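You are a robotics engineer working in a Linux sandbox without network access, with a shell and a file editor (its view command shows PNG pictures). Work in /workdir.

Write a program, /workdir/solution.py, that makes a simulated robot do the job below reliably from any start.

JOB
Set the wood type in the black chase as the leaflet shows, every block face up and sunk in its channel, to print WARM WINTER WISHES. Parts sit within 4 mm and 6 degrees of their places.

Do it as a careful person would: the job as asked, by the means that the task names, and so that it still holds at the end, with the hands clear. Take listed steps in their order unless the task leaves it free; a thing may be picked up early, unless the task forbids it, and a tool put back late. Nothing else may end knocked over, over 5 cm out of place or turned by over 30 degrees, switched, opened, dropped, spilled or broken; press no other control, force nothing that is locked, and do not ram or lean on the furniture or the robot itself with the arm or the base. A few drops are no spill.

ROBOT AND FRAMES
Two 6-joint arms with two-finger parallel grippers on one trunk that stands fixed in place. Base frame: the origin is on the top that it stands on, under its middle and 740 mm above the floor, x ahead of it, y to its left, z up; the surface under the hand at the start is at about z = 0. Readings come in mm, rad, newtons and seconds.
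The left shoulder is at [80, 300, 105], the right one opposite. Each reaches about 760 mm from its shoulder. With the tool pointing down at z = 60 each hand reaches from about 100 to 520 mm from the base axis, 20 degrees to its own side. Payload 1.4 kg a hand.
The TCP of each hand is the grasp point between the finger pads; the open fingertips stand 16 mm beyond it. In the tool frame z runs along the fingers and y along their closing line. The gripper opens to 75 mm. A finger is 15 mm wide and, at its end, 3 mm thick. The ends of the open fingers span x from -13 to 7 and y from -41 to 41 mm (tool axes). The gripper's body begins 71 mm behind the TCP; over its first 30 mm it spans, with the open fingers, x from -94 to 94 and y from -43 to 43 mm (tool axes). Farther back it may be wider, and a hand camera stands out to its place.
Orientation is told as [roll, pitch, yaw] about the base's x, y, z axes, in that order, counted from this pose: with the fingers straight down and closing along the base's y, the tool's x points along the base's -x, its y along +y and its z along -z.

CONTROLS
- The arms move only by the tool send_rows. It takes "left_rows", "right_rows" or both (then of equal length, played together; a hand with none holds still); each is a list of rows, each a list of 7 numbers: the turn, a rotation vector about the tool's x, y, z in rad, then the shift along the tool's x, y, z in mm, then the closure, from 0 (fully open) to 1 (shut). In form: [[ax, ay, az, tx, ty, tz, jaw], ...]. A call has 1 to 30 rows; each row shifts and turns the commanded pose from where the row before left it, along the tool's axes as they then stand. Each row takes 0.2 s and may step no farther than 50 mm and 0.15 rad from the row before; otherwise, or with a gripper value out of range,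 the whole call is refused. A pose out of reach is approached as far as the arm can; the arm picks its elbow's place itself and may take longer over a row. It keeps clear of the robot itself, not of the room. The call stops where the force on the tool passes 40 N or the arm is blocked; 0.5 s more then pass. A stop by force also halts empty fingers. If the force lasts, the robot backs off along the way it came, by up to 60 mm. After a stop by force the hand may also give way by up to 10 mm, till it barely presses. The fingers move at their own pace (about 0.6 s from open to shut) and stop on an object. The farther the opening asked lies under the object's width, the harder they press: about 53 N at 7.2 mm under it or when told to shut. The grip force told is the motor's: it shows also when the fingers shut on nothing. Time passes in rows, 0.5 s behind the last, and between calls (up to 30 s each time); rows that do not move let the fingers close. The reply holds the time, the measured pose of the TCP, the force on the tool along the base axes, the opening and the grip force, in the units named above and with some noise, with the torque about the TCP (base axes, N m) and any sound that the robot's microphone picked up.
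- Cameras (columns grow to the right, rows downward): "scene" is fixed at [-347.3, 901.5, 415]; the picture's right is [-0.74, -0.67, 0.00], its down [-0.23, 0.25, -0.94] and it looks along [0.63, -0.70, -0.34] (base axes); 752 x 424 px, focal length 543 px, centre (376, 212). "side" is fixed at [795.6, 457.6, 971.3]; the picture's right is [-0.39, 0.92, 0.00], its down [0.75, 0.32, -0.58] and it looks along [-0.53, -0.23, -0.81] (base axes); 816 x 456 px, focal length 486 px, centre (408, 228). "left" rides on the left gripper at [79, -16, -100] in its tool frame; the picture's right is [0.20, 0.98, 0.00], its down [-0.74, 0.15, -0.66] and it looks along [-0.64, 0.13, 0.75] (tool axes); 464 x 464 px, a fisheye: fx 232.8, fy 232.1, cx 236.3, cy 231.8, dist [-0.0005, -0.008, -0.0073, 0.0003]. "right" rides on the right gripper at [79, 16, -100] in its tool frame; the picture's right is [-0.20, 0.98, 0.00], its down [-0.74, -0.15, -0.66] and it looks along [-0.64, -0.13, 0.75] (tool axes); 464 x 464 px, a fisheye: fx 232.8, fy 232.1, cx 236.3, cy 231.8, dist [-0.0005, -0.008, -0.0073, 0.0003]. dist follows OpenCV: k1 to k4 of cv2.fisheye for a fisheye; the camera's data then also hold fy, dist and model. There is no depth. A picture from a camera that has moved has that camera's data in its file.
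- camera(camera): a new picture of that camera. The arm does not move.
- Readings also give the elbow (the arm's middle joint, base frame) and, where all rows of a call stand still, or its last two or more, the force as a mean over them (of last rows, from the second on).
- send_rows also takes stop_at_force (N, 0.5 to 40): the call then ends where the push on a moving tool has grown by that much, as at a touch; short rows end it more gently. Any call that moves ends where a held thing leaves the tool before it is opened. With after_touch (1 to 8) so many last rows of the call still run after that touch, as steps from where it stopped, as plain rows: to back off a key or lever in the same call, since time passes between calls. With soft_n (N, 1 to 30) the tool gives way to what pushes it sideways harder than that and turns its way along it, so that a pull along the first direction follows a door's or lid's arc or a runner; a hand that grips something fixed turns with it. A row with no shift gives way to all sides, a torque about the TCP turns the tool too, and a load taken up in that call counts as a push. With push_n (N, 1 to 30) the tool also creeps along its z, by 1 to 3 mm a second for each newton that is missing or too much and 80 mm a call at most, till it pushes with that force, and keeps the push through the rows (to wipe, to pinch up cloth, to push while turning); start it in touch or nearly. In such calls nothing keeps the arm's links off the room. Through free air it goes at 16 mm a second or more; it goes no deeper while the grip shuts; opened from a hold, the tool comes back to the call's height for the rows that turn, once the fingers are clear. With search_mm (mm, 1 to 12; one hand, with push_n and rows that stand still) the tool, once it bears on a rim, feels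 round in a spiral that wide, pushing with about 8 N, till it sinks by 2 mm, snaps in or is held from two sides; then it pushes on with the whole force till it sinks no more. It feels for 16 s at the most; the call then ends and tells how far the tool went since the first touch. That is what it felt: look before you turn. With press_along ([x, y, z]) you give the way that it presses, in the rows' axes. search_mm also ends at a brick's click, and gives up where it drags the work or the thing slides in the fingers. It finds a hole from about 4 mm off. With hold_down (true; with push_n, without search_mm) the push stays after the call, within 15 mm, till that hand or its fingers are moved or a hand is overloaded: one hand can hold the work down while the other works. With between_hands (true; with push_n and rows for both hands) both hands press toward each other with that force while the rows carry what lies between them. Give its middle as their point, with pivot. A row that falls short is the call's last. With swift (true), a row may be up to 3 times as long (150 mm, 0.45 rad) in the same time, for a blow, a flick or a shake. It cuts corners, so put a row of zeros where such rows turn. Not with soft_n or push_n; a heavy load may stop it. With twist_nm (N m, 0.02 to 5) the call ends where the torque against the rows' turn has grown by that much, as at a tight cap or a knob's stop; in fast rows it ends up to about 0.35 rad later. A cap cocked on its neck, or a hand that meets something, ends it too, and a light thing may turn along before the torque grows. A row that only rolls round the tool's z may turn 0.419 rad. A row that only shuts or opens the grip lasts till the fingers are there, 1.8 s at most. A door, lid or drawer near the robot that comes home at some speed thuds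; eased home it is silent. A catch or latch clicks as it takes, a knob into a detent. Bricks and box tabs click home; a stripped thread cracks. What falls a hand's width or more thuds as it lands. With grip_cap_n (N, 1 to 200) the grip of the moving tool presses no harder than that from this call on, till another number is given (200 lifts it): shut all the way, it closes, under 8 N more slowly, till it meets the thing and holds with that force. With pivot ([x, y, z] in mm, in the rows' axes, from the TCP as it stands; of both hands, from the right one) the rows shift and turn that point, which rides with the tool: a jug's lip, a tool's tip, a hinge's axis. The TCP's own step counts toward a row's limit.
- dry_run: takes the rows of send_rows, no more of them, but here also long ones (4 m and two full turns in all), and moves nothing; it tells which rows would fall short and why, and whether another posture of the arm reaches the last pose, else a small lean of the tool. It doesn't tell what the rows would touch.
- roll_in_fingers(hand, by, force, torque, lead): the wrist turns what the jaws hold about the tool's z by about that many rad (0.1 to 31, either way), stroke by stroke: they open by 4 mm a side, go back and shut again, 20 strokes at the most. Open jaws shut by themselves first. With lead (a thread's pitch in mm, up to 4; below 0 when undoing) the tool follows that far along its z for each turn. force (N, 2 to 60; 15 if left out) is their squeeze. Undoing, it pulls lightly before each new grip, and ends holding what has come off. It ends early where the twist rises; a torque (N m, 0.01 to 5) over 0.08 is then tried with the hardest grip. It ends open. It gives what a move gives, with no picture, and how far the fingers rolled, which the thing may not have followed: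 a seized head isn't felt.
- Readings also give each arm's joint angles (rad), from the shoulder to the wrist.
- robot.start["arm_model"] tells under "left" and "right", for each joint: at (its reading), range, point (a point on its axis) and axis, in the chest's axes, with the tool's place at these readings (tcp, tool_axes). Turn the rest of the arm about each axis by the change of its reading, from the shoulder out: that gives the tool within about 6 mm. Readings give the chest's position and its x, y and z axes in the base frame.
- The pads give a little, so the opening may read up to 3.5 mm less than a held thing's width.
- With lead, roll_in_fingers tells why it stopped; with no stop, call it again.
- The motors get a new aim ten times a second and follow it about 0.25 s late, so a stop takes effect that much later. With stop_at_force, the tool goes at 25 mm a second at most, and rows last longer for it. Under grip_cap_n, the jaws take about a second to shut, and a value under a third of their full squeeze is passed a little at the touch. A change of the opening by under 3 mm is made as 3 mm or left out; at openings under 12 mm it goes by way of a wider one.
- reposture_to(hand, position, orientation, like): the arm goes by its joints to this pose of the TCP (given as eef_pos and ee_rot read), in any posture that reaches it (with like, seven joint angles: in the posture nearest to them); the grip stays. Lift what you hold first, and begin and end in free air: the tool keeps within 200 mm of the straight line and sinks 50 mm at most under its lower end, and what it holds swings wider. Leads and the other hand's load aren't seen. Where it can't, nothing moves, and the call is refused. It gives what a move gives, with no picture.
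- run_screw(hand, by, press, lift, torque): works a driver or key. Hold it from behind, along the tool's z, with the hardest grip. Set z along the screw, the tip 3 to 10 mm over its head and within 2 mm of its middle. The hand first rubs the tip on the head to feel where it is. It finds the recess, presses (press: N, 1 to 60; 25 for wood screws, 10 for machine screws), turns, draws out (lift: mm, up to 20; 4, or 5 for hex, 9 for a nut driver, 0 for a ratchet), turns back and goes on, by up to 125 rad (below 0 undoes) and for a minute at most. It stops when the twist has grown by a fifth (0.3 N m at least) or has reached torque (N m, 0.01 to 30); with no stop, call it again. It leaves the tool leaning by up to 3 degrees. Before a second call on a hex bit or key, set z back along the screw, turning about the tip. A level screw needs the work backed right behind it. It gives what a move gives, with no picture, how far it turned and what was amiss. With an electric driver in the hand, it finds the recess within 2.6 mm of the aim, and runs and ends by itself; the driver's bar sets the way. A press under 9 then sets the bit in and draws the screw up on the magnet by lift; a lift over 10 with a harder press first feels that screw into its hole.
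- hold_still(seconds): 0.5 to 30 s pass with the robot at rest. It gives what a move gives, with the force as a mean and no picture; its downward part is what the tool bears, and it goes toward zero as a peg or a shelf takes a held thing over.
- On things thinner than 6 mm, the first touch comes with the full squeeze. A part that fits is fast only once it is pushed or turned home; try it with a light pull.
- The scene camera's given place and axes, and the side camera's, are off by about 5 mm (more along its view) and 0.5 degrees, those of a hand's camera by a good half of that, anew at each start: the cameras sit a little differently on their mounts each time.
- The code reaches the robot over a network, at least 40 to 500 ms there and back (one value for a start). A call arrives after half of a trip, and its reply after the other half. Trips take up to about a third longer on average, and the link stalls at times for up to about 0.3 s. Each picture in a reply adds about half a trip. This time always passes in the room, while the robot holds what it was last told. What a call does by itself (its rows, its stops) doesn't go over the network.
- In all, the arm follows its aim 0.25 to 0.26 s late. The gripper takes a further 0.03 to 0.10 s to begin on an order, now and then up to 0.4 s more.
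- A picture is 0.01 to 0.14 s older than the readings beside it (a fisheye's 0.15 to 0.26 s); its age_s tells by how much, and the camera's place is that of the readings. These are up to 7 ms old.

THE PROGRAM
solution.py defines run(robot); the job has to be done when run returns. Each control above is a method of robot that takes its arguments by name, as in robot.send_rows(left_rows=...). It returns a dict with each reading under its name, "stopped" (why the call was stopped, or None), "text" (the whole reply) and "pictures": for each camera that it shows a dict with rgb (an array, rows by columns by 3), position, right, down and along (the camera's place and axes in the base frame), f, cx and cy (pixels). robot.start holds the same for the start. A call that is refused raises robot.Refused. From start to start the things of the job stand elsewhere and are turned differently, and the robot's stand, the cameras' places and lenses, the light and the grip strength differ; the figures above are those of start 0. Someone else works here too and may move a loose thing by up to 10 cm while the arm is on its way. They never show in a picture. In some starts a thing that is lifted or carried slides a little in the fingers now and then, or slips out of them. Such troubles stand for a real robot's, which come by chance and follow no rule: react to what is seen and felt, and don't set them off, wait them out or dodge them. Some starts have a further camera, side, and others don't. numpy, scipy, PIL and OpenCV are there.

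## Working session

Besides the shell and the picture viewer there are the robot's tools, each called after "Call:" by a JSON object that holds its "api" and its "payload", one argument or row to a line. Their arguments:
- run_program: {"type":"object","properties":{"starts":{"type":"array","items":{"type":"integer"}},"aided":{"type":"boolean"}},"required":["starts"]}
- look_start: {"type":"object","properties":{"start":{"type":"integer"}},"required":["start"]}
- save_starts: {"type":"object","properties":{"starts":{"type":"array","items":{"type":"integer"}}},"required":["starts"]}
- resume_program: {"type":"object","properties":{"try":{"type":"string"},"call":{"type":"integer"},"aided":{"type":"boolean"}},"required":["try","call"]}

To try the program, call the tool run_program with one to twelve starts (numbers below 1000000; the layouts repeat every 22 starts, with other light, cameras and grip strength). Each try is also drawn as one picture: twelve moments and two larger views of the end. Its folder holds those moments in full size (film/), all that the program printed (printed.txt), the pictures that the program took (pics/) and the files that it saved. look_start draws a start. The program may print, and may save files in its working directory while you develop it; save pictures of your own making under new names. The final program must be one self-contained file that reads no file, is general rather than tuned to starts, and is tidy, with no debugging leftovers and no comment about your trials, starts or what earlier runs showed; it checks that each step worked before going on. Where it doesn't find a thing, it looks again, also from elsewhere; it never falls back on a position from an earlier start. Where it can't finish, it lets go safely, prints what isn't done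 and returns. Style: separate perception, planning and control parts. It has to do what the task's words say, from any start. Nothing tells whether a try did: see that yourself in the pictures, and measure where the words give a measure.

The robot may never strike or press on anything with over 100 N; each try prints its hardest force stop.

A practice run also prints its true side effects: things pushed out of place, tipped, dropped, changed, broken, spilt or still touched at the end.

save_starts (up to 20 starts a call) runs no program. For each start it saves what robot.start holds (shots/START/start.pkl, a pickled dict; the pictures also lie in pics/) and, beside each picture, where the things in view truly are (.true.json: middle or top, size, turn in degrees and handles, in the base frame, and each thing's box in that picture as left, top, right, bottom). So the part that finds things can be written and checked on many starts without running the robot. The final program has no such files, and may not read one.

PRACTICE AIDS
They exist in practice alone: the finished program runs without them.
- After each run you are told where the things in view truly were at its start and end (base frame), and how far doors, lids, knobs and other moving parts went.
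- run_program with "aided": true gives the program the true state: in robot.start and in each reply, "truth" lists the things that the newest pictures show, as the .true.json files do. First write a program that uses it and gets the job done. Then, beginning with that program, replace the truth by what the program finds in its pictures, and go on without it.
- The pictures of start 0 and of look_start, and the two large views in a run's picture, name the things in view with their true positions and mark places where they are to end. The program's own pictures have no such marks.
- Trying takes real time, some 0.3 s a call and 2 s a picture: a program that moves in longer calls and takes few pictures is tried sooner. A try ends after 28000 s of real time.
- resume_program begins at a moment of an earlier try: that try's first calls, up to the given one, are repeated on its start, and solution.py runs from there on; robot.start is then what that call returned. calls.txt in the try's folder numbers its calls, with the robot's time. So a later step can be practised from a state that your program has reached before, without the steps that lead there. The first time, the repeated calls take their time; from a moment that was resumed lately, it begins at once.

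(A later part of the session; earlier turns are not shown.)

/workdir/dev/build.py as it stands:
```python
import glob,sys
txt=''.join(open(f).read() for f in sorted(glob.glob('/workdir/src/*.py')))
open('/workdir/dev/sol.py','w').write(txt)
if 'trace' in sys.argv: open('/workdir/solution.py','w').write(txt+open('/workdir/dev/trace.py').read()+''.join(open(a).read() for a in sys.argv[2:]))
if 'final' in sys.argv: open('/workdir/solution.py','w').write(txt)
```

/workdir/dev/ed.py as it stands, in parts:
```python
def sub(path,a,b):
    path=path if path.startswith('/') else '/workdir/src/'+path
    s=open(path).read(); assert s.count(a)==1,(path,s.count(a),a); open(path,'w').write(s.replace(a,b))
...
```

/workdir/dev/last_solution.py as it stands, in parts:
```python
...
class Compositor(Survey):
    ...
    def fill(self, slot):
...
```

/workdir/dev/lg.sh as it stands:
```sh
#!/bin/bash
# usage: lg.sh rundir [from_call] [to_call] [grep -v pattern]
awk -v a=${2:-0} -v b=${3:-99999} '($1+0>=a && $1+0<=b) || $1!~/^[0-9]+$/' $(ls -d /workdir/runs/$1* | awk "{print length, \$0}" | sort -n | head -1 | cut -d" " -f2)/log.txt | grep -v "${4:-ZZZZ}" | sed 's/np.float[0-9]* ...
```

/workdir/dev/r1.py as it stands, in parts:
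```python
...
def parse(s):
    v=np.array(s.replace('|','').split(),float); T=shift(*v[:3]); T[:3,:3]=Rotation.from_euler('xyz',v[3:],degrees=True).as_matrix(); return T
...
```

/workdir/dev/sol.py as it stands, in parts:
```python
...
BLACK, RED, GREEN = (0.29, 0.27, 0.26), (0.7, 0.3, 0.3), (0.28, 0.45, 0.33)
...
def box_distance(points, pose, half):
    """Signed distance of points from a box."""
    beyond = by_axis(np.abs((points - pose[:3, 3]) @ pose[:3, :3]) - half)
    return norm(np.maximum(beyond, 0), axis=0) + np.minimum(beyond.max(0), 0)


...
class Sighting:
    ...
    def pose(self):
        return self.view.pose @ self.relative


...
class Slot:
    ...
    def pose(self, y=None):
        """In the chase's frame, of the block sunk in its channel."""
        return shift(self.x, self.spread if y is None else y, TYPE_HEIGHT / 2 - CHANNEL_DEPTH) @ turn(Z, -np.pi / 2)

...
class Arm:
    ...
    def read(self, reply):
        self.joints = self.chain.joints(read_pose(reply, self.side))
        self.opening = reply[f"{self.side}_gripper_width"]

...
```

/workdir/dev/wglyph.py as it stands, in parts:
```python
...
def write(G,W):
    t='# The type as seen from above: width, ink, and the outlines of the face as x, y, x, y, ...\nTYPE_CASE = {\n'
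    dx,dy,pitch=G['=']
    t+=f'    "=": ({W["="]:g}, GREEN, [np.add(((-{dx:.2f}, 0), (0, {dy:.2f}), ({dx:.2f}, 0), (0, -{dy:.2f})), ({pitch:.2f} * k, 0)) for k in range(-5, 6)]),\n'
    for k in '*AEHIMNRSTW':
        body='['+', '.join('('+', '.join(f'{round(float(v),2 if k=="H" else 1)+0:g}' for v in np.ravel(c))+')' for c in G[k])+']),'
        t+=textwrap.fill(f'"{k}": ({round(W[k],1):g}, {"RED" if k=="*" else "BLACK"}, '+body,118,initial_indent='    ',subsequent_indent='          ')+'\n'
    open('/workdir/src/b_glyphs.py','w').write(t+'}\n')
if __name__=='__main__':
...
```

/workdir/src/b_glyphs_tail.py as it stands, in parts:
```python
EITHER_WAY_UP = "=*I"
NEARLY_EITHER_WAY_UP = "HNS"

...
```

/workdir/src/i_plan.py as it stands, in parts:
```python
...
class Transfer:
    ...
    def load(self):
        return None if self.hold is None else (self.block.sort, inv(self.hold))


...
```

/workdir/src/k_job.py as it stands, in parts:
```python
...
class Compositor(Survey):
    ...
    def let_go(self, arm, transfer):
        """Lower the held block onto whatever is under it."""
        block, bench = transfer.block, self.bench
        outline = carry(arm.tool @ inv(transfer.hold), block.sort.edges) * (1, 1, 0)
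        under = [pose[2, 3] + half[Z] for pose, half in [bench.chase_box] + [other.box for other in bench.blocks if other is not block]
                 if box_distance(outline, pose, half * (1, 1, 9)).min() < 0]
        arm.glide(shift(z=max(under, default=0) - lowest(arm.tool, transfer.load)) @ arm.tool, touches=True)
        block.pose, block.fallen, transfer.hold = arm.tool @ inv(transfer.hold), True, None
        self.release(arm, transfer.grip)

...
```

```bash
cd /workdir/dev; cat ed.py; PYTHONPATH=. python3 - <<'E'
import re,textwrap,pickle,numpy as np
from ed import *
p='/workdir/src/b_glyphs.py'; t=open(p).read()
def fmt(name,w,o):
    nums=', '.join(f"{x:g}" for x in (np.round(np.array(o,float).ravel(),1)+0.0))
    return textwrap.fill(f'    "{name}": ({w}, BLACK, [({nums})]),',118,subsequent_indent=' '*10,break_on_hyphens=False)+'\n'
o=pickle.load(open('s_fit_S.pkl','rb'))[0]
q=[(2.2,3),(2.2,9.1),(.6,9.1),(.6,15.6),(14.5,15.6),(14.5,9.1),(12.7,9.1),(12.7,-9.1),(14.5,-9.1),(14.5,-15.6),(.6,-15.6),(.6,-9.1),(2.2,-9.1),(2.2,-3)]
h=q+[(-x,y) for x,y in q[::-1]]
t=t[:t.index('    "S": (')]+fmt('S',25,o)+t[t.index('    "T": ('):]
t=t[:t.index('    "H": (')]+fmt('H',31,h)+t[t.index('    "I": ('):]
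open(p,'w').write(t)
sub('b_glyphs_tail.py','EITHER_WAY_UP = "=*I"\nNEARLY_EITHER_WAY_UP = "HNS"','EITHER_WAY_UP = "=*HI"\nNEARLY_EITHER_WAY_UP = "NS"')
E
grep -A3 '"S":\|"H":' ../src/b_glyphs.py; head -3 ../src/b_glyphs_tail.py; python3 build.py; cat ../src/i_plan.py
```

```text
def sub(path,a,b):
    path=path if path.startswith('/') else '/workdir/src/'+path
    s=open(path).read(); assert s.count(a)==1,(path,s.count(a),a); open(path,'w').write(s.replace(a,b))
def between(path,a,b,new):
    path='/workdir/src/'+path
    s=open(path).read(); i=s.index(a); j=s.index(b,i) if b else len(s); open(path,'w').write(s[:i]+new+s[j:])
    "H": (31, BLACK, [(2.5, 2.7, 2.5, 9.5, 0.7, 9.5, 0.7, 15.5, 14.6, 15.5, 14.6, 9.5, 12.6, 9.5, 12.6, -9.5, 14.6,
          -9.5, 14.6, -15.5, 0.7, -15.5, 0.7, -9.5, 2.5, -9.5, 2.5, -3.2, -2.5, -3.2, -2.5, -9.5, -0.7, -9.5, -0.7,
          -15.5, -14.6, -15.5, -14.6, -9.5, -12.6, -9.5, -12.6, 9.5, -14.6, 9.5, -14.6, 15.5, -0.7, 15.5, -0.7, 9.5,
          -2.5, 9.5, -2.5, 2.7)]),
--
    "S": (25, BLACK, [(-10.5, 13.5, -5.4, 15.1, 1, 15.5, 6.2, 14.4, 9.3, 12.3, 11.5, 8, 11.6, 3.3, 10, 0.4, 8, -1.6,
          0.6, -5.6, -0.4, -7, 1.6, -7.5, 3.3, -5.6, 9.9, -6.1, 9.9, -13.1, 4.4, -15.1, -1, -15.4, -6.7, -14.1, -10.2,
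          -10.6, -11.1, -6.6, -11, -3.4, -10, -0.5, -7.4, 2.2, -0.6, 5.8, 0.3, 7.4, -1.4, 7.9, -3.3, 5.7, -10.5,
          6.4)]),
EITHER_WAY_UP = "=*I"
NEARLY_EITHER_WAY_UP = "HNS"



# ======================================================================================
# Planning
# ======================================================================================

CARRY_HEIGHT = 40.0  # of the lowest point of the fingers and of what they hold
GRIP_HEIGHT = 10.5  # of the fingertips over the foot of a held block
ENTRY_TILT = {False: 0.13, True: 0.24}  # with which a letter, or a border, enters its channel
TILTS = (0, 0.15, -0.15, 0.33, -0.33, 0.5, -0.5, -0.7)  # of the hand, about the fingers' closing line
LEANS = (0, 0.17, -0.17, 0.33, -0.33)  # of the closing line itself
SKEWS = (0, 0.2, -0.2, 0.4, -0.4, 0.6, -0.6)  # of the closing line, seen from above
LEAN_TO_ROLL, TILT_TO_ROLL = 1.16, max(TILTS) - min(TILTS)  # after which a block that is let go falls onto its next side
WALLS = (1, -1)
BERTH = 9.0  # that a block gives its neighbour on its way down
OVERREACH = 4.5  # by which a block is pushed beyond where it has to meet another
FINGER_OUTLINE = np.vstack([spaced(line, 6) for line in (
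    ((7.5, 1.5, 16),) + FINGER_BACK, ((-1, 1.5, 16),) + FINGER_HEEL,
    ((7.5, 0, 16), (8, 0, -20)), ((3, 1.5, 16), (-4, 5, -4), (-16, 14, -36)))])


def finger_outline(opening):
    """Points all over the lower parts of both fingers, in the tool's frame."""
    return np.vstack(finger_points(FINGER_OUTLINE, opening))


@dataclass(eq=False)
class Grip:
    """A way to take and hold a block. The poses are the tool's, in the block's frame."""
    approach: np.ndarray  # before the fingers shut; they may have to pull the block straight
    hold: np.ndarray
    width: float
    span: float  # the opening at which the fingers first touch
    site: np.ndarray  # the axes of the block as it lies: z up, y from finger to finger
    back: float  # how far the tool has to draw back along itself to be clear of the block
    cost: float
    sets: bool  # whether the block can go into a channel like this


WAYS_UP = np.array([turn(X, k * np.pi / 2) for k in range(4)] + [turn(Y, k * np.pi / 2) for k in (1, 3)]).round()


def grips_on(block):
    return grips_for(block.sort, (block.pose @ WAYS_UP[:4 if block.sort.is_border else 6])[:, 2, Z].argmax())


@cache
def grips_for(sort, way_up):
    """The plain grips, then the awkward ones for blocks at the edge of reach or next to furniture."""
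    def at_depth(pose, opening, depth):
        pose = shift(z=height / 2 - depth - carry(pose, finger_outline(opening))[:, Z].min()) @ pose
        return site @ pose, (depth + 6) / -pose[2, Z]

    plain, awkward = [], []
    for crosswise, flip, offset, tilt in product((0,) if sort.is_border else (0, 1), (0, np.pi),
                                                 (0, 25, -25, 50, -50, 70, -70) if sort.is_border else (0,), TILTS):
        site = WAYS_UP[way_up] @ turn(Z, flip + crosswise * np.pi / 2).round()
        length, width, height = 2 * sort.half @ np.abs(site[:3, :3])
        depth = min(0.36 * height, 14) if way_up else height - GRIP_HEIGHT  # a block rolls better from a shallow grip
        tool = turn(Y, np.pi + tilt) @ shift(*-PINCH)
        hold, back = at_depth(shift(offset) @ tool, 0, depth)
        cost = 4 * abs(tilt) + (offset / 40) ** 2 + 0.2 * crosswise
        sets = not (way_up or crosswise) and abs(tilt) < (0.4 if sort.is_border else 0.2) and abs(offset) < 60
        plain.append(Grip(hold, hold, width, width, site, back, cost, sets))
        straightens = 0 if sort.is_border else 0.72 * np.arctan2(length, width)  # farther askew, it would be held by its corners
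        for lean, skew in product(LEANS, [skew for skew in SKEWS if abs(skew) <= straightens]):
            span = width / np.cos(skew) + 14 * abs(skew) + 10 * abs(lean)
            approach, back = at_depth(shift(offset) @ turn(Z, skew) @ turn(X, lean) @ tool, span + 12,
                                      min(height - 3.5, depth + abs(lean) * (span + 12) / 2))
            if lean or skew:
                awkward.append(Grip(approach, hold, width, span, site, back, cost + 2 + 9 * abs(lean) + 2 * abs(skew), False))
    return plain, awkward


def rolls_for(sort, grip):
    """The turns with which a held block may be put down to get it nearer to face up, each with its cost.

    The less the block is then beyond its tipping point, the higher the cost; a finger under it takes from that.
    """
    face, hand, half = grip.site[2, :3], inv(grip.site) @ grip.hold, sort.half @ np.abs(grip.site[:3, :3])
    rolls = [(turn(X, way * LEAN_TO_ROLL), LEAN_TO_ROLL - np.arctan2(half[Y], half[Z]) - 0.12) for way in (1, -1)]
    for roll in () if sort.is_border else (turn(Y, TILT_TO_ROLL), turn(Y, -TILT_TO_ROLL)):
        if min(TILTS) - 0.1 < np.arcsin((roll @ hand)[2, X]) < max(TILTS) + 0.1:
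            rolls.append((roll, TILT_TO_ROLL - np.arctan2(half[X], half[Z])))
    return [(np.eye(4), 14 * (face[Z] < 0.5))] + [
        (roll, 20 * max(0.3 - beyond, 0)) for roll, beyond in rolls if roll[2, :3] @ face > face[Z] + 0.4]


@dataclass
class Transfer:
    """One pick and place: into a slot, or onto the table for a new grip."""
    block: Thing
    side: str
    grip: Grip
    goal: np.ndarray  # of the block
    cost: float
    slot: Slot = None
    hold: np.ndarray = None  # as it has turned out, while the block is in the fingers

    @property
    def load(self):
        return None if self.hold is None else (self.block.sort, inv(self.hold))


class Body:
    """The room that an arm takes up."""

    def __init__(self, model):
        self.model = model
        self.hand = np.array(HAND_BALLS, float) * (1, model.chain.side, 1, 1)
        self.links = {joint: np.array(balls, float) for joint, balls in LINK_BALLS.items()}
        self.posts = np.array(POSTS, float)

    def end_balls(self, load=None, finger=FINGER_BALLS):
        """The hand's balls with the fingers' and those of a load, which is a sort and its pose in the tool's frame."""
        finger = np.array(finger, float)
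        fingers = [np.c_[points, finger[:, 3]] for points in finger_points(finger[:, :3], FULL_OPENING * 0.9)]
        if load:
            sort, pose = load
            points = carry(pose, spaced(np.outer((-1, 1), (max(sort.half[X] - 10, 1), 0, 0)), 20))
            fingers.append(np.insert(points, 3, sort.half[Y] + 4, 1))
        return np.vstack([self.hand] + fingers)

    def balls(self, joints, load=None):
        """Centres and radii; those of the upper arm come first, those of the hand last."""
        frames = self.model.chain.frames(joints + self.model.offsets)
        parts = [(frames[joint], balls) for joint, balls in self.links.items()] + [(frames[-1], self.end_balls(load))]
        return (np.concatenate([carry(self.model.base @ frame, balls[:, :3]) for frame, balls in parts], -2),
                np.concatenate([balls[:, 3] for _, balls in parts]))

    def clearance(self, joints, boxes, others=np.empty((0, 4)), load=None, floor=TYPE_HEIGHT):
        """Least distance from the boxes and from other balls, and of the hand from a floor and the robot itself."""
        centres, radii = self.balls(joints, load)
        upper, hand = len(self.links[1]), sum(map(len, self.links.values()))
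        gaps = [(box_distance(centres[..., 2:, :], *box) - radii[2:]).min(-1) for box in boxes]
        gaps.append((centres[..., hand:hand + len(self.hand), Z] - self.hand[:, 3]).min(-1) - floor)
        gaps.append(ball_gap(centres, radii, others[:, :3], others[:, 3]))
        gaps.append(ball_gap(centres[..., upper:, :], radii[upper:], self.posts[:, :3], self.posts[:, 3]))
        gaps.append(ball_gap(centres[..., hand:, :], radii[hand:], centres[..., :upper, :], radii[:upper]))
        return np.min(gaps, 0)

    def shyness(self, joints):
        """About how far the hand lies beyond where the robot stops it for fear of its own body; negative before that."""
        frames = self.model.chain.frames(joints)
        guard = self.end_balls(finger=FINGER_BALLS + [(8, 25, 16, 0)])
        centres, radii = carry(frames[-1], guard[:, :3]), guard[:, 3] + 4
        radii[:len(self.hand)] += np.where(self.hand[:, X] < 0, 11, -13)
        gaps = [(box_distance(centres, *box) - radii).min(-1) for box in FOOT_BOXES]
        gaps.append(ball_gap(centres, radii, self.posts[:, :3], self.posts[:, 3]))
        gaps.append(ball_gap(centres, radii, carry(frames[1], self.links[1][:, :3]), self.links[1][:, 3] + 4))
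        return -np.min(gaps, 0)


def ball_gap(centres, radii, other_centres, other_radii):
    """Least distance between two sets of balls; the first, or both, may come in many postures."""
    if other_centres.ndim == 2:
        distances = cdist(centres.reshape(-1, 3), other_centres).reshape(centres.shape[:-1] + other_radii.shape)
    else:
        distances = norm(centres[..., None, :] - other_centres[..., None, :, :], axis=-1)
    distances -= radii[:, None] + other_radii
    return distances.min((-1, -2), initial=np.inf)


def strain(model, joints):
    """Cost of postures: it grows toward the joints' limits and the stretched elbow, and is infinite beyond."""
    slack = model.slack(joints)
    nearness = np.clip(1 - slack / (0.35, 0.35, 0.45, 0.35, 0.35, 0.35), 0, 1)
    return np.where(slack.min(-1) > 0.045, nearness ** 2 @ (1, 1, 4, 1, 1, 1), np.inf)


def lowest(tools, load=None, opening=50):
    """Height of the lowest point of the fingers and the load."""
    points = np.vstack(finger_points([(7.5, 0, 16), (-1, 0, 16)], opening))
    if load:
        points = np.vstack([points, carry(load[1], load[0].corners)])
    return carry(tools, points)[..., Z].min(-1)


def raised(tools, load=None, height=CARRY_HEIGHT, opening=50):
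    return shift(z=np.maximum(height - lowest(tools, load, opening), 0)) @ tools


class Planner:
    """Postures, routes and grips for one arm at a time, while the other rests."""

    MARGIN = 8.0

    def __init__(self, arms, bench):
        self.arms, self.bench = arms, bench
        self.models = {side: arm.model for side, arm in arms.items()}
        self.bodies = {side: Body(model) for side, model in self.models.items()}
        self.parking = {side: self.upright_postures(side, (85,), (0,)) for side in arms}
        self.stations = {side: np.vstack([self.parking[side], self.upright_postures(side, (150,), (0.2,), 250),
                                          self.upright_postures(side, (220,), (0.55,), 250)]) for side in arms}
        self.lookouts = {side: self.upright_postures(side, (110, 155), (0, 0.4)) for side in arms}
        self.resting = {side: arm.joints for side, arm in arms.items()}  # where each arm waits for the other
        self.failures = Counter()  # by sort, and by side and grip, since a block was last set
        self.tried_spots = []  # on the table, likewise

    def upright_postures(self, side, heights, leans, reach=540):
        chain = self.models[side].chain
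        azimuth, radius, roll, height, lean = (values.ravel() for values in np.meshgrid(
            np.arange(-1.8, 1.81, 0.2), np.arange(190, reach + 1, 50), np.linspace(-1.8, 1.8, 7), heights, leans))
        tools = (shift(*chain.root[:2]) @ turn(Z, azimuth) @ shift(radius, 0, height) @ turn(Y, np.pi - lean)
                 @ turn(Z, roll) @ shift(Chain.TOOL[0, 3]))
        joints = chain.joints(tools)
        joints = joints[(strain(self.models[side], joints) < 1.2) & (tools[:, 0, 3] > 20)]
        return joints[in_batches(self.bodies[side].shyness, joints) < -20]

    def clearance(self, side, joints, load=None, other_rests=True):
        """Least distance from anything; the other arm is taken to be at its rest, or else where it is."""
        other = OTHER[side]
        centres, radii = self.bodies[other].balls(self.resting[other] if other_rests else self.arms[other].joints)
        others = np.c_[centres, radii + 20]
        return in_batches(lambda some: self.bodies[side].clearance(some, self.bench.furniture, others, load), joints)

    def barred(self, side, joints, radius):
        """Whether the hand is near a pose that the robot has refused it."""
        marks = [(0, 0, 0), (-90, 0, -80), (0, 60, -80)]
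        points = carry(self.models[side].chain.tool(joints), marks)
        gaps = [norm(points - carry(pose, marks), axis=-1).max(-1) for pose in self.arms[side].barred]
        return np.min(gaps + [np.full(joints.shape[:-1], np.inf)], 0) < radius

    def least_cost(self, side, tools):
        return strain(self.models[side], self.models[side].joints(tools))

    def posture_cost(self, side, tools):
        """Cost of these poses of the tool; infinite where they are out of reach or touch something."""
        joints = self.models[side].joints(tools)
        cost = strain(self.models[side], joints)
        able = np.isfinite(cost)
        gap, shyness = self.clearance(side, joints[able]), self.bodies[side].shyness(joints[able])
        free = (gap > 0) & (shyness < 15) & ~self.barred(side, joints[able], 14)
        tightness = np.interp(gap, (0, self.MARGIN / 2, 25), (20, 1.7, 0)) + np.maximum(1 + shyness / 20, 0) ** 2 * 4
        cost[able] += np.where(free, tightness, np.inf)
        return cost

    # ---- Routes ----

    def leg(self, side, start, end, load):
        """The straight way in the joints, lifted where it would sag, or None if something is in the way."""
        model = self.models[side]
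        path = np.linspace(start, end, int(np.abs(end - start).max() / 0.05) + 2)
        tools = model.tool(path)
        path = model.joints(raised(tools, load, min(1.5 * CARRY_HEIGHT, *lowest(tools[[0, -1]], load))))
        if not ((path > Chain.LOW) & (path < Chain.HIGH)).all():
            return None
        gaps = np.stack([self.clearance(side, path, load, False), -self.bodies[side].shyness(path)], 1)
        away = np.abs(path[:, None] - path[[0, -1]]).max(-1)
        needed = np.minimum((gaps[[0, -1]] - 2 + 20 * away[..., None]).min(1), 2 * self.MARGIN)
        barred = self.barred(side, path, np.clip(100 * away.min(1), 0, 30))
        return path if (gaps >= needed).all() and not barred.any() else None

    def sidesteps(self, side, joints):
        """Postures round about this one, by which the hand may get out of a corner."""
        model = self.models[side]
        tool = model.tool(joints)
        steps = to_pose(np.array(list(product((-45, 0, 45), (-45, 0, 45), (0, 60), [0], [0], (-0.7, 0, 0.7)))))
        postures = model.joints(shift(*tool[:3, 3]) @ steps @ shift(*-tool[:3, 3]) @ tool)
        return postures[np.isfinite(strain(model, postures))]

    def route(self, side, start, end, load=None):
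        """Joint angles along a free way, or None. Legs are tried from station to station, the most promising first."""
        @cache
        def leg(first, second):
            return self.leg(side, stops[first], stops[second], load)

        stops = np.array([start, end])
        if leg(0, 1) is not None:
            return leg(0, 1)
        stations = np.vstack([self.stations[side], self.sidesteps(side, start), self.sidesteps(side, end)])
        stops = np.vstack([stops, stations[self.clearance(side, stations, load, False) > 2 * self.MARGIN]])
        lengths = cdist(*[stops * (1, 1, 1, 1, 1, 0.4)] * 2) + 0.1
        queue, reached = [(0, 0, (0,))], {}
        while queue and 1 not in reached:
            _, length, way = heappop(queue)
            last = way[-1]
            if last not in reached and (last == 0 or leg(*way[-2:]) is not None):
                reached[last] = way
                for stop in {1, *np.argsort(lengths[last])[:25 if last else 150]} - reached.keys():
                    onward = length + lengths[last, stop]
                    heappush(queue, (onward + 1.5 * lengths[stop, 1], onward, (*way, stop)))
        legs, way = [], reached.get(1, ())
        while len(way) > 1:
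            farthest = next(i for i in range(len(way) - 1, 0, -1) if leg(way[0], way[i]) is not None)
            legs.append(leg(way[0], way[farthest]))
            way = way[farthest:]
        return np.vstack(legs) if legs else None

    def rests(self, side):
        """Postures in which an arm is out of the other's way, the best first."""
        stations, model = self.parking[side], self.models[side]
        gap = self.bodies[side].clearance(stations, self.bench.furniture)
        centres, _ = self.bodies[side].balls(stations)
        inward = (-centres[..., Y] * model.chain.side).max(-1)
        reach = norm(model.tool(stations)[:, :2, 3] - model.chain.root[:2], axis=1)
        cost = np.maximum(inward, -280) / 40 + reach / 100 + 0.5 * np.abs(stations[:, [0, 5]]).sum(1)
        return stations[gap > 22][np.argsort(cost[gap > 22])]

    # ---- Where to look from ----

    def prospects(self, side, points, slant=STEEP):
        """The free lookouts of an arm, and which of the points each shows well."""
        model, lookouts = self.models[side], self.lookouts[side]
        lookouts = lookouts[self.clearance(side, lookouts) > 3 * self.MARGIN]
        clear = model.clear_of_hand(FULL_OPENING)
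        return lookouts, well_seen(model.camera(lookouts), model.lens, clear, points, slant, self.bench.furniture)

    # ---- Grips and transfers ----

    def reach_for(self, block, grip):
        """Cost, pose (kept off the chase) and opening with which the fingers go round a block; None if they have no room."""
        tool, site = block.pose @ grip.approach, block.pose @ grip.site
        boxes = [other.box for other in self.bench.blocks
                 if other is not block and box_distance(tool[:3, 3], *other.box) < 90]
        reaches = []
        for spare in (18, 12, 8):
            shut, points = (carry(tool, finger_outline(opening)) for opening in (grip.width, grip.span + spare))
            floor = np.maximum(self.bench.floor(shut), self.bench.floor(points)) + (-0.5 if block.fallen else 1.5)
            lift = (np.maximum(floor, 2) - points[:, Z]).max(initial=0)
            tips = carry(inv(site), shut + (0, 0, lift))[:, Z].reshape(2, -1).min(1)
            depth = block.sort.half @ np.abs(grip.site[:3, Z]) - tips.max()
            if depth > 3 and all(box_distance(points + (0, 0, lift), *box).min() > 2 for box in boxes):
                reaches.append(((18 - spare) / 10 + lift / 3, shift(z=lift) @ tool, min(grip.span + spare, FULL_OPENING)))
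        return min(reaches, key=lambda reach: reach[0], default=None)

    def site_costs(self, side, tools):
        """Cost of going down to these poses of the tool and up again."""
        return self.posture_cost(side, np.stack([tools, shift(z=CARRY_HEIGHT) @ tools])).max(0)

    def rolling_costs(self, side, block, tools):
        """Likewise for a leaning hand, which comes down lower than the blocks stand."""
        boxes = [other.box for other in self.bench.blocks if other is not block] + [self.bench.chase_box]
        joints = self.models[side].joints(np.stack([tools, tools @ shift(z=-25)]))
        cost = self.site_costs(side, shift(z=TYPE_HEIGHT + 10) @ tools) + strain(self.models[side], joints).max(0)
        able = np.isfinite(cost)
        gap = self.bodies[side].clearance(joints[:, able], boxes + self.bench.furniture, floor=-3).min(0)
        cost[able] += np.where(gap > 6, np.clip(1 - gap / 15, 0, 1) * 2, np.inf)
        return cost

    def pick_options(self, block):
        """Cost, side and grip of the best ways to take a block."""
        options = []
        for grips in grips_on(block):
            for side in self.models:
                costs = self.site_costs(side, block.pose @ np.array([grip.approach for grip in grips]))
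                costs += [grip.cost + 3 * self.failures[side, grip] for grip in grips]
                for i in np.argsort(costs)[:min(30, np.isfinite(costs).sum())]:
                    reach = self.reach_for(block, grips[i])
                    options += [(costs[i] + reach[0], side, grips[i])] if reach else []
            if any(cost < 6 for cost, _, _ in options):
                break
        return sorted(options, key=lambda option: option[0])

    def entry_costs(self, side, slot, turned, hold):
        """Cost of entering a slot with the block tilted toward either wall."""
        poses = [[entry_pose(slot, turned, wall, 0, slot.spread, foot, ENTRY_TILT[slot.sort.is_border], 0)
                  for foot in (-4, 15)] for wall in WALLS]
        return self.posture_cost(side, self.bench.chase.pose @ np.array(poses) @ hold).max(1)

    def set_options(self, slot):
        """Cost, side, grip and the block's pose of each way to fill a slot."""
        options = []
        turns = (False, True) if slot.sort.name in EITHER_WAY_UP else (False,)
        for side, grip, turned in product(self.models, grips_for(slot.sort, 0)[0], turns):
            pose = self.bench.chase.pose @ slot.pose() @ turn(Z, np.pi * turned)
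            cost = self.site_costs(side, pose @ grip.hold) if grip.sets else np.inf
            if np.isfinite(cost):
                cost += self.entry_costs(side, slot, turned, grip.hold).min() / 2 + grip.cost
                options += [(cost, side, grip, pose)] if np.isfinite(cost) else []
        return sorted(options, key=lambda option: option[0])

    def free_spots(self, block):
        """Poses on the bare table with room round them for this block and the fingers, and their costs."""
        bench, sort = self.bench, block.sort
        known = bench.bare | (box_distance(bench.cells, *block.box) < 25)
        poses = (shift(*bench.cells[known, :2].T, TYPE_HEIGHT / 2)[:, None] @ turn(Z, np.radians(np.arange(0, 360, 15))))
        poses = poses.reshape(-1, 4, 4)
        spine = carry(poses, spaced(np.outer((-1, 1), (max(sort.half[X] - 15, 1), 0, 0)), 20))
        boxes = [other.box for other in bench.blocks if other is not block] + [bench.chase_box] + bench.furniture
        room = np.min([box_distance(spine, *box).min(-1) for box in boxes], 0) - sort.half[Y]
        unknown = cKDTree(bench.cells[~known, :2]).query(spine[..., :2])[0].min(-1)
        good = (room > 20) & (unknown > Bench.CELL * 0.7) & (spine[..., X].min(-1) > 60)
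        tried = (cdist(poses[good, :2, 3], np.reshape(self.tried_spots, (-1, 2))) < 70).sum(1)
        remoteness = norm((poses[good] - bench.chase.pose)[:, :2, 3], axis=1) / 400
        return poses[good], (np.clip(1 - room[good] / 45, 0, 1) + tried) * 2 + remoteness

    def regrip(self, block, picks, sets):
        """The best transfer to a spot from which the block can be taken for its slot, or None."""
        spots, spot_costs = self.free_spots(block)
        best = None
        for (pick_cost, side, grip), (set_cost, next_side, next_grip, _) in product(picks, sets):
            base = pick_cost + set_cost + 3 + 0.5 * (side != next_side)
            rough = spot_costs + self.least_cost(side, spots @ grip.hold) + self.least_cost(next_side, spots @ next_grip.hold)
            order = np.argsort(rough)[:300]
            order = order[base + rough[order] < (best.cost if best else np.inf)]
            if len(order):
                costs = (base + spot_costs[order] + self.site_costs(side, spots[order] @ grip.hold)
                         + self.site_costs(next_side, spots[order] @ next_grip.hold))
                if costs.min() < (best.cost if best else np.inf):
                    best = Transfer(block, side, grip, spots[order[costs.argmin()]], costs.min())
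        return best

    def aside(self, block, picks):
        """The best transfer of a block to a handy spot near it, rolled on toward face up if need be, or None."""
        spots, spot_costs = self.free_spots(block)
        again = spots @ turn(Z, np.array([[0], [np.pi]])) @ grips_for(block.sort, 0)[0][0].hold
        rough = (spot_costs + norm((spots - block.pose)[:, :2, 3], axis=1) / 500
                 + 2 * np.min([self.least_cost(side, again).min(0) for side in OTHER], 0))
        best = None
        ways = [(pick_cost + roll_cost, side, grip, roll)
                for pick_cost, side, grip in picks for roll, roll_cost in rolls_for(block.sort, grip)]
        for base, side, grip, roll in sorted(ways, key=lambda way: way[0])[:50]:
            lying = roll @ inv(grip.site)
            goals = spots @ shift(z=-TYPE_HEIGHT / 2 - carry(lying, block.sort.corners)[:, Z].min()) @ lying
            bound = base + rough + self.least_cost(side, goals @ grip.hold)
            order = np.argsort(bound)[:min(800, (bound < (best.cost if best else np.inf)).sum())]
            if len(order):
                tools = goals[order] @ grip.hold
                costs = self.rolling_costs(side, block, tools) if roll[2, Z] < 1 else self.site_costs(side, tools)
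                costs += base + rough[order]
                if costs.min() < (best.cost if best else np.inf):
                    best = Transfer(block, side, grip, goals[order[costs.argmin()]], costs.min())
        return best

    def next_transfer(self, slot):
        """The first transfer of the best way to fill a slot with one of the known blocks, or None."""
        sets, transfers, strays = self.set_options(slot), [], self.bench.strays
        if strays and (len(strays) > 1 or strays[0].fallen or strays[0].sort is not slot.sort):
            strays = sorted(strays[::-1], key=lambda block: self.failures[block.sort])
            return next(filter(None, (self.aside(block, self.pick_options(block)) for block in strays)), None)
        for block in strays or self.bench.loose:
            if block.sure and block.sort is slot.sort:
                picks = self.pick_options(block)
                direct = [Transfer(block, side, grip, pose, pick_cost + set_cost, slot)
                          for (pick_cost, side, grip), (set_cost, set_side, set_grip, pose) in product(picks, sets)
                          if side == set_side and grip is set_grip]
                if min((transfer.cost for transfer in direct), default=np.inf) > 4:
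                    direct.append(self.regrip(block, best_of_each_side(picks), best_of_each_side(sets)))
                transfers += filter(None, direct)
        return min(transfers, key=lambda transfer: transfer.cost, default=None)


def best_of_each_side(options, count=3):
    return [option for side in OTHER for option in [option for option in options if option[1] == side][:count]]


def entry_pose(slot, turned, wall, across, along, foot, tilt, pitch):
    """A block's pose in the chase's frame on its way into a channel.

    It is tilted toward one wall (+1 or -1, along x) and pitched toward the -y end. Its lowest corner lies so far
    across, toward that wall, from where it is to end, and so high above the chase's top.
    """
    half = slot.sort.half
    return (shift(slot.x + wall * (half[Y] + across), along - half[X], foot) @ turn(X, pitch) @ turn(Y, wall * tilt)
            @ shift(-wall * half[Y], half[X], half[Z]) @ turn(Z, np.pi * turned - np.pi / 2))


def entry_moves(slot, beside):
    """The ways over the channel, down to it, into it and along it, as across, along, foot, tilt, pitch.

    The free stretch of the channel begins at beside. The block dips its lower edge into the channel, slides to the
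    wall and straightens along it, so that it finds its way although the arm is less exact than the channel's play.
    A block that fills its channel first feels for the -y end, or for its neighbour there. One that is narrower
    than the fingers stops short of its neighbour, and is pushed up to it by the next.
    """
    tilt, start, snug = ENTRY_TILT[slot.sort.is_border], beside + slot.sort.half[X] + BERTH, slot.packed - OVERREACH
    pitch, along = 0.04 * slot.sort.is_border, snug + 1.5 if slot.closes_line else start
    over = [(-4, start, 22, tilt / 2, pitch), (-4, start, 17, tilt, pitch), (-4, start, 15, tilt, pitch)]
    down = [(-4, start, foot, tilt, pitch) for foot in (9, 4, 2)]
    dip = [(-4, start, foot, tilt, pitch) for foot in (-2, -5, -5) if slot.sort.is_border]
    foot = -5 if slot.sort.is_border else 2
    dip += [(-4, y, foot, tilt, pitch) for y in np.r_[np.linspace(start, along, 4)[1:], along] if slot.closes_line]
    dip.append((-4, along, min(foot, -2), tilt, pitch / 2))
    sink = [(across, along, foot, tilt * part, 0) for across, foot, part in (
        (-4, -5, 1), (-4, -6, 1), (-4, -6, 1), (0, -6, 1), (3.5, -6, 1), (3.5, -6, 1), (3.5, -6, 0.6), (3.5, -6, 0.3),
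        (3.5, -6, 0), (2.5, -7.5, 0), (1.5, -8.5, 0), (0, -9, 0))]
    if slot.closes_line:
        ends = [slot.spread]
    elif slot.sort.width < 20:
        ends = [max(start - 3, slot.packed + 5)]
    else:
        ends = [*np.linspace(along, snug, 4)[1:], snug, slot.packed - 1]
    return over, down, dip + sink, [(0, end, -9, 0, 0) for end in ends]Traceback (most recent call last):
  File "<stdin>", line 7, in <module>
  File "/workdir/dev/sol.py", line 14, in <module>
    import cv2
ModuleNotFoundError: No module named 'cv2'
```

```bash
cd /workdir/dev; echo "PP=$PYTHONPATH"; cat > z8.py <<'E'
import re,textwrap,pickle,numpy as np
from ed import *
p='/workdir/src/b_glyphs.py'; t=open(p).read()
def fmt(name,w,o):
    nums=', '.join(f"{x:g}" for x in (np.round(np.array(o,float).ravel(),1)+0.0))
    return textwrap.fill(f'    "{name}": ({w}, BLACK, [({nums})]),',118,subsequent_indent=' '*10,break_on_hyphens=False)+'\n'
o=pickle.load(open('s_fit_S.pkl','rb'))[0]
q=[(2.2,3),(2.2,9.1),(.6,9.1),(.6,15.6),(14.5,15.6),(14.5,9.1),(12.7,9.1),(12.7,-9.1),(14.5,-9.1),(14.5,-15.6),(.6,-15.6),(.6,-9.1),(2.2,-9.1),(2.2,-3)]
h=q+[(-x,y) for x,y in q[::-1]]
t=t[:t.index('    "S": (')]+fmt('S',25,o)+t[t.index('    "T": ('):]
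t=t[:t.index('    "H": (')]+fmt('H',31,h)+t[t.index('    "I": ('):]
open(p,'w').write(t)
sub('b_glyphs_tail.py','EITHER_WAY_UP = "=*I"\nNEARLY_EITHER_WAY_UP = "HNS"','EITHER_WAY_UP = "=*HI"\nNEARLY_EITHER_WAY_UP = "NS"')
sub('i_plan.py','''        straightens = 0 if sort.is_border else 0.72 * np.arctan2(length, width)  # farther askew, it would be held by its corners
''','''        straightens = 0 if sort.is_border else 0.72 * np.arctan2(length, width)  # beyond, it is held by its corners
''')
sub('k_job.py','''        under = [pose[2, 3] + half[Z] for pose, half in [bench.chase_box] + [other.box for other in bench.blocks if other is not block]
                 if box_distance(outline, pose, half * (1, 1, 9)).min() < 0]
''','''        boxes = [bench.chase_box] + [other.box for other in bench.blocks if other is not block]
        under = [pose[2, 3] + half[Z] for pose, half in boxes if box_distance(outline, pose, half * (1, 1, 9)).min() < 0]
''')
E
python3 z8.py; grep -A3 '"S":\|"H":' ../src/b_glyphs.py; head -3 ../src/b_glyphs_tail.py; python3 build.py; awk 'length>125{print FILENAME": "FNR": "length}' ../src/*.py
```

```text
    "H": (31, BLACK, [(2.2, 3, 2.2, 9.1, 0.6, 9.1, 0.6, 15.6, 14.5, 15.6, 14.5, 9.1, 12.7, 9.1, 12.7, -9.1, 14.5,
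          -9.1, 14.5, -15.6, 0.6, -15.6, 0.6, -9.1, 2.2, -9.1, 2.2, -3, -2.2, -3, -2.2, -9.1, -0.6, -9.1, -0.6, -15.6,
          -14.5, -15.6, -14.5, -9.1, -12.7, -9.1, -12.7, 9.1, -14.5, 9.1, -14.5, 15.6, -0.6, 15.6, -0.6, 9.1, -2.2,
          9.1, -2.2, 3)]),
--
    "S": (25, BLACK, [(11.1, -13.5, 5.2, -15.3, -1.1, -15.7, -6.1, -14.5, -9.5, -12, -11.3, -8.4, -11.4, -3.4, -10.2,
          -0.4, -7.7, 2.3, -0.6, 5.9, 0.7, 7, -1.7, 7.6, -3.4, 5.6, -10.2, 6.1, -10.2, 13.1, -4.9, 15.2, 1.5, 15.6, 7,
          14.3, 10.4, 11.3, 11.5, 7, 11.2, 3.1, 10.1, 0.5, 7.2, -2.5, 0.5, -5.6, -0.5, -7.3, 1.8, -7.8, 3.2, -5.4,
          11.1, -5.8)]),
EITHER_WAY_UP = "=*HI"
NEARLY_EITHER_WAY_UP = "NS"

../src/g_search.py: 86: 129
../src/g_search.py: 87: 129
../src/g_search.py: 250: 126
../src/g_stray.py: 92: 126
../src/i_plan.py: 71: 126
../src/i_plan.py: 394: 126
../src/k_job.py: 133: 129
../src/k_job.py: 411: 129
```

```bash
cd /workdir/dev; python3 build.py trace x1.py; cat x1.py ev.sh lq.sh; python3 -c "import ast;ast.parse(open('/workdir/solution.py').read())"
```

```text
Compositor.TRIES=20
#!/bin/bash
# short story of the recoveries in a run
for d in /workdir/runs/$1*; do echo "== $(basename $d)"; grep "FALLEN\|DROPPED\|SETBACK\| SET \|PLAN.*regrip\|ANEW\|END\|STOP" $d/log.txt | grep -v sabotage | sed -E "s/^ *([0-9]+) +[0-9.]+ /\1:/; s/FALLEN \('(.)', '\([-0-9.]+ [-0-9.]+ ([-0-9]+)[.0-9]* \| ([-0-9]+)[.0-9]* ([-0-9]+)[.0-9]* .*/\1[z\2 \3,\4]/; s/FALLEN None.*/none/; s/[0-9]+:PLAN.*'(l|r)[a-z]*', 'regrip'.*'->', '\([^|]*\| ([-0-9]+)[.0-9]* ([-0-9]+)[.0-9]* .*/>\1(\2,\3)/; s/DROPPED (.).*/DROP\1/; s/SET (.{8}).*/SET \1/; s/SETBACK [<>a-zA-Z_.]*: (.{0,38}).*/!\1/; s/STOP.*//" | tr '\n' ' '; echo; done
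#!/bin/bash
# like lg.sh, without the joint errors
W=${W:-200} ./lg.sh "$1" "$2" "$3" "${4:-open\|sight\|chase}" | sed -E 's/\[ *-?[0-9]+( +-?[0-9]+){5}\] F/F/'
```

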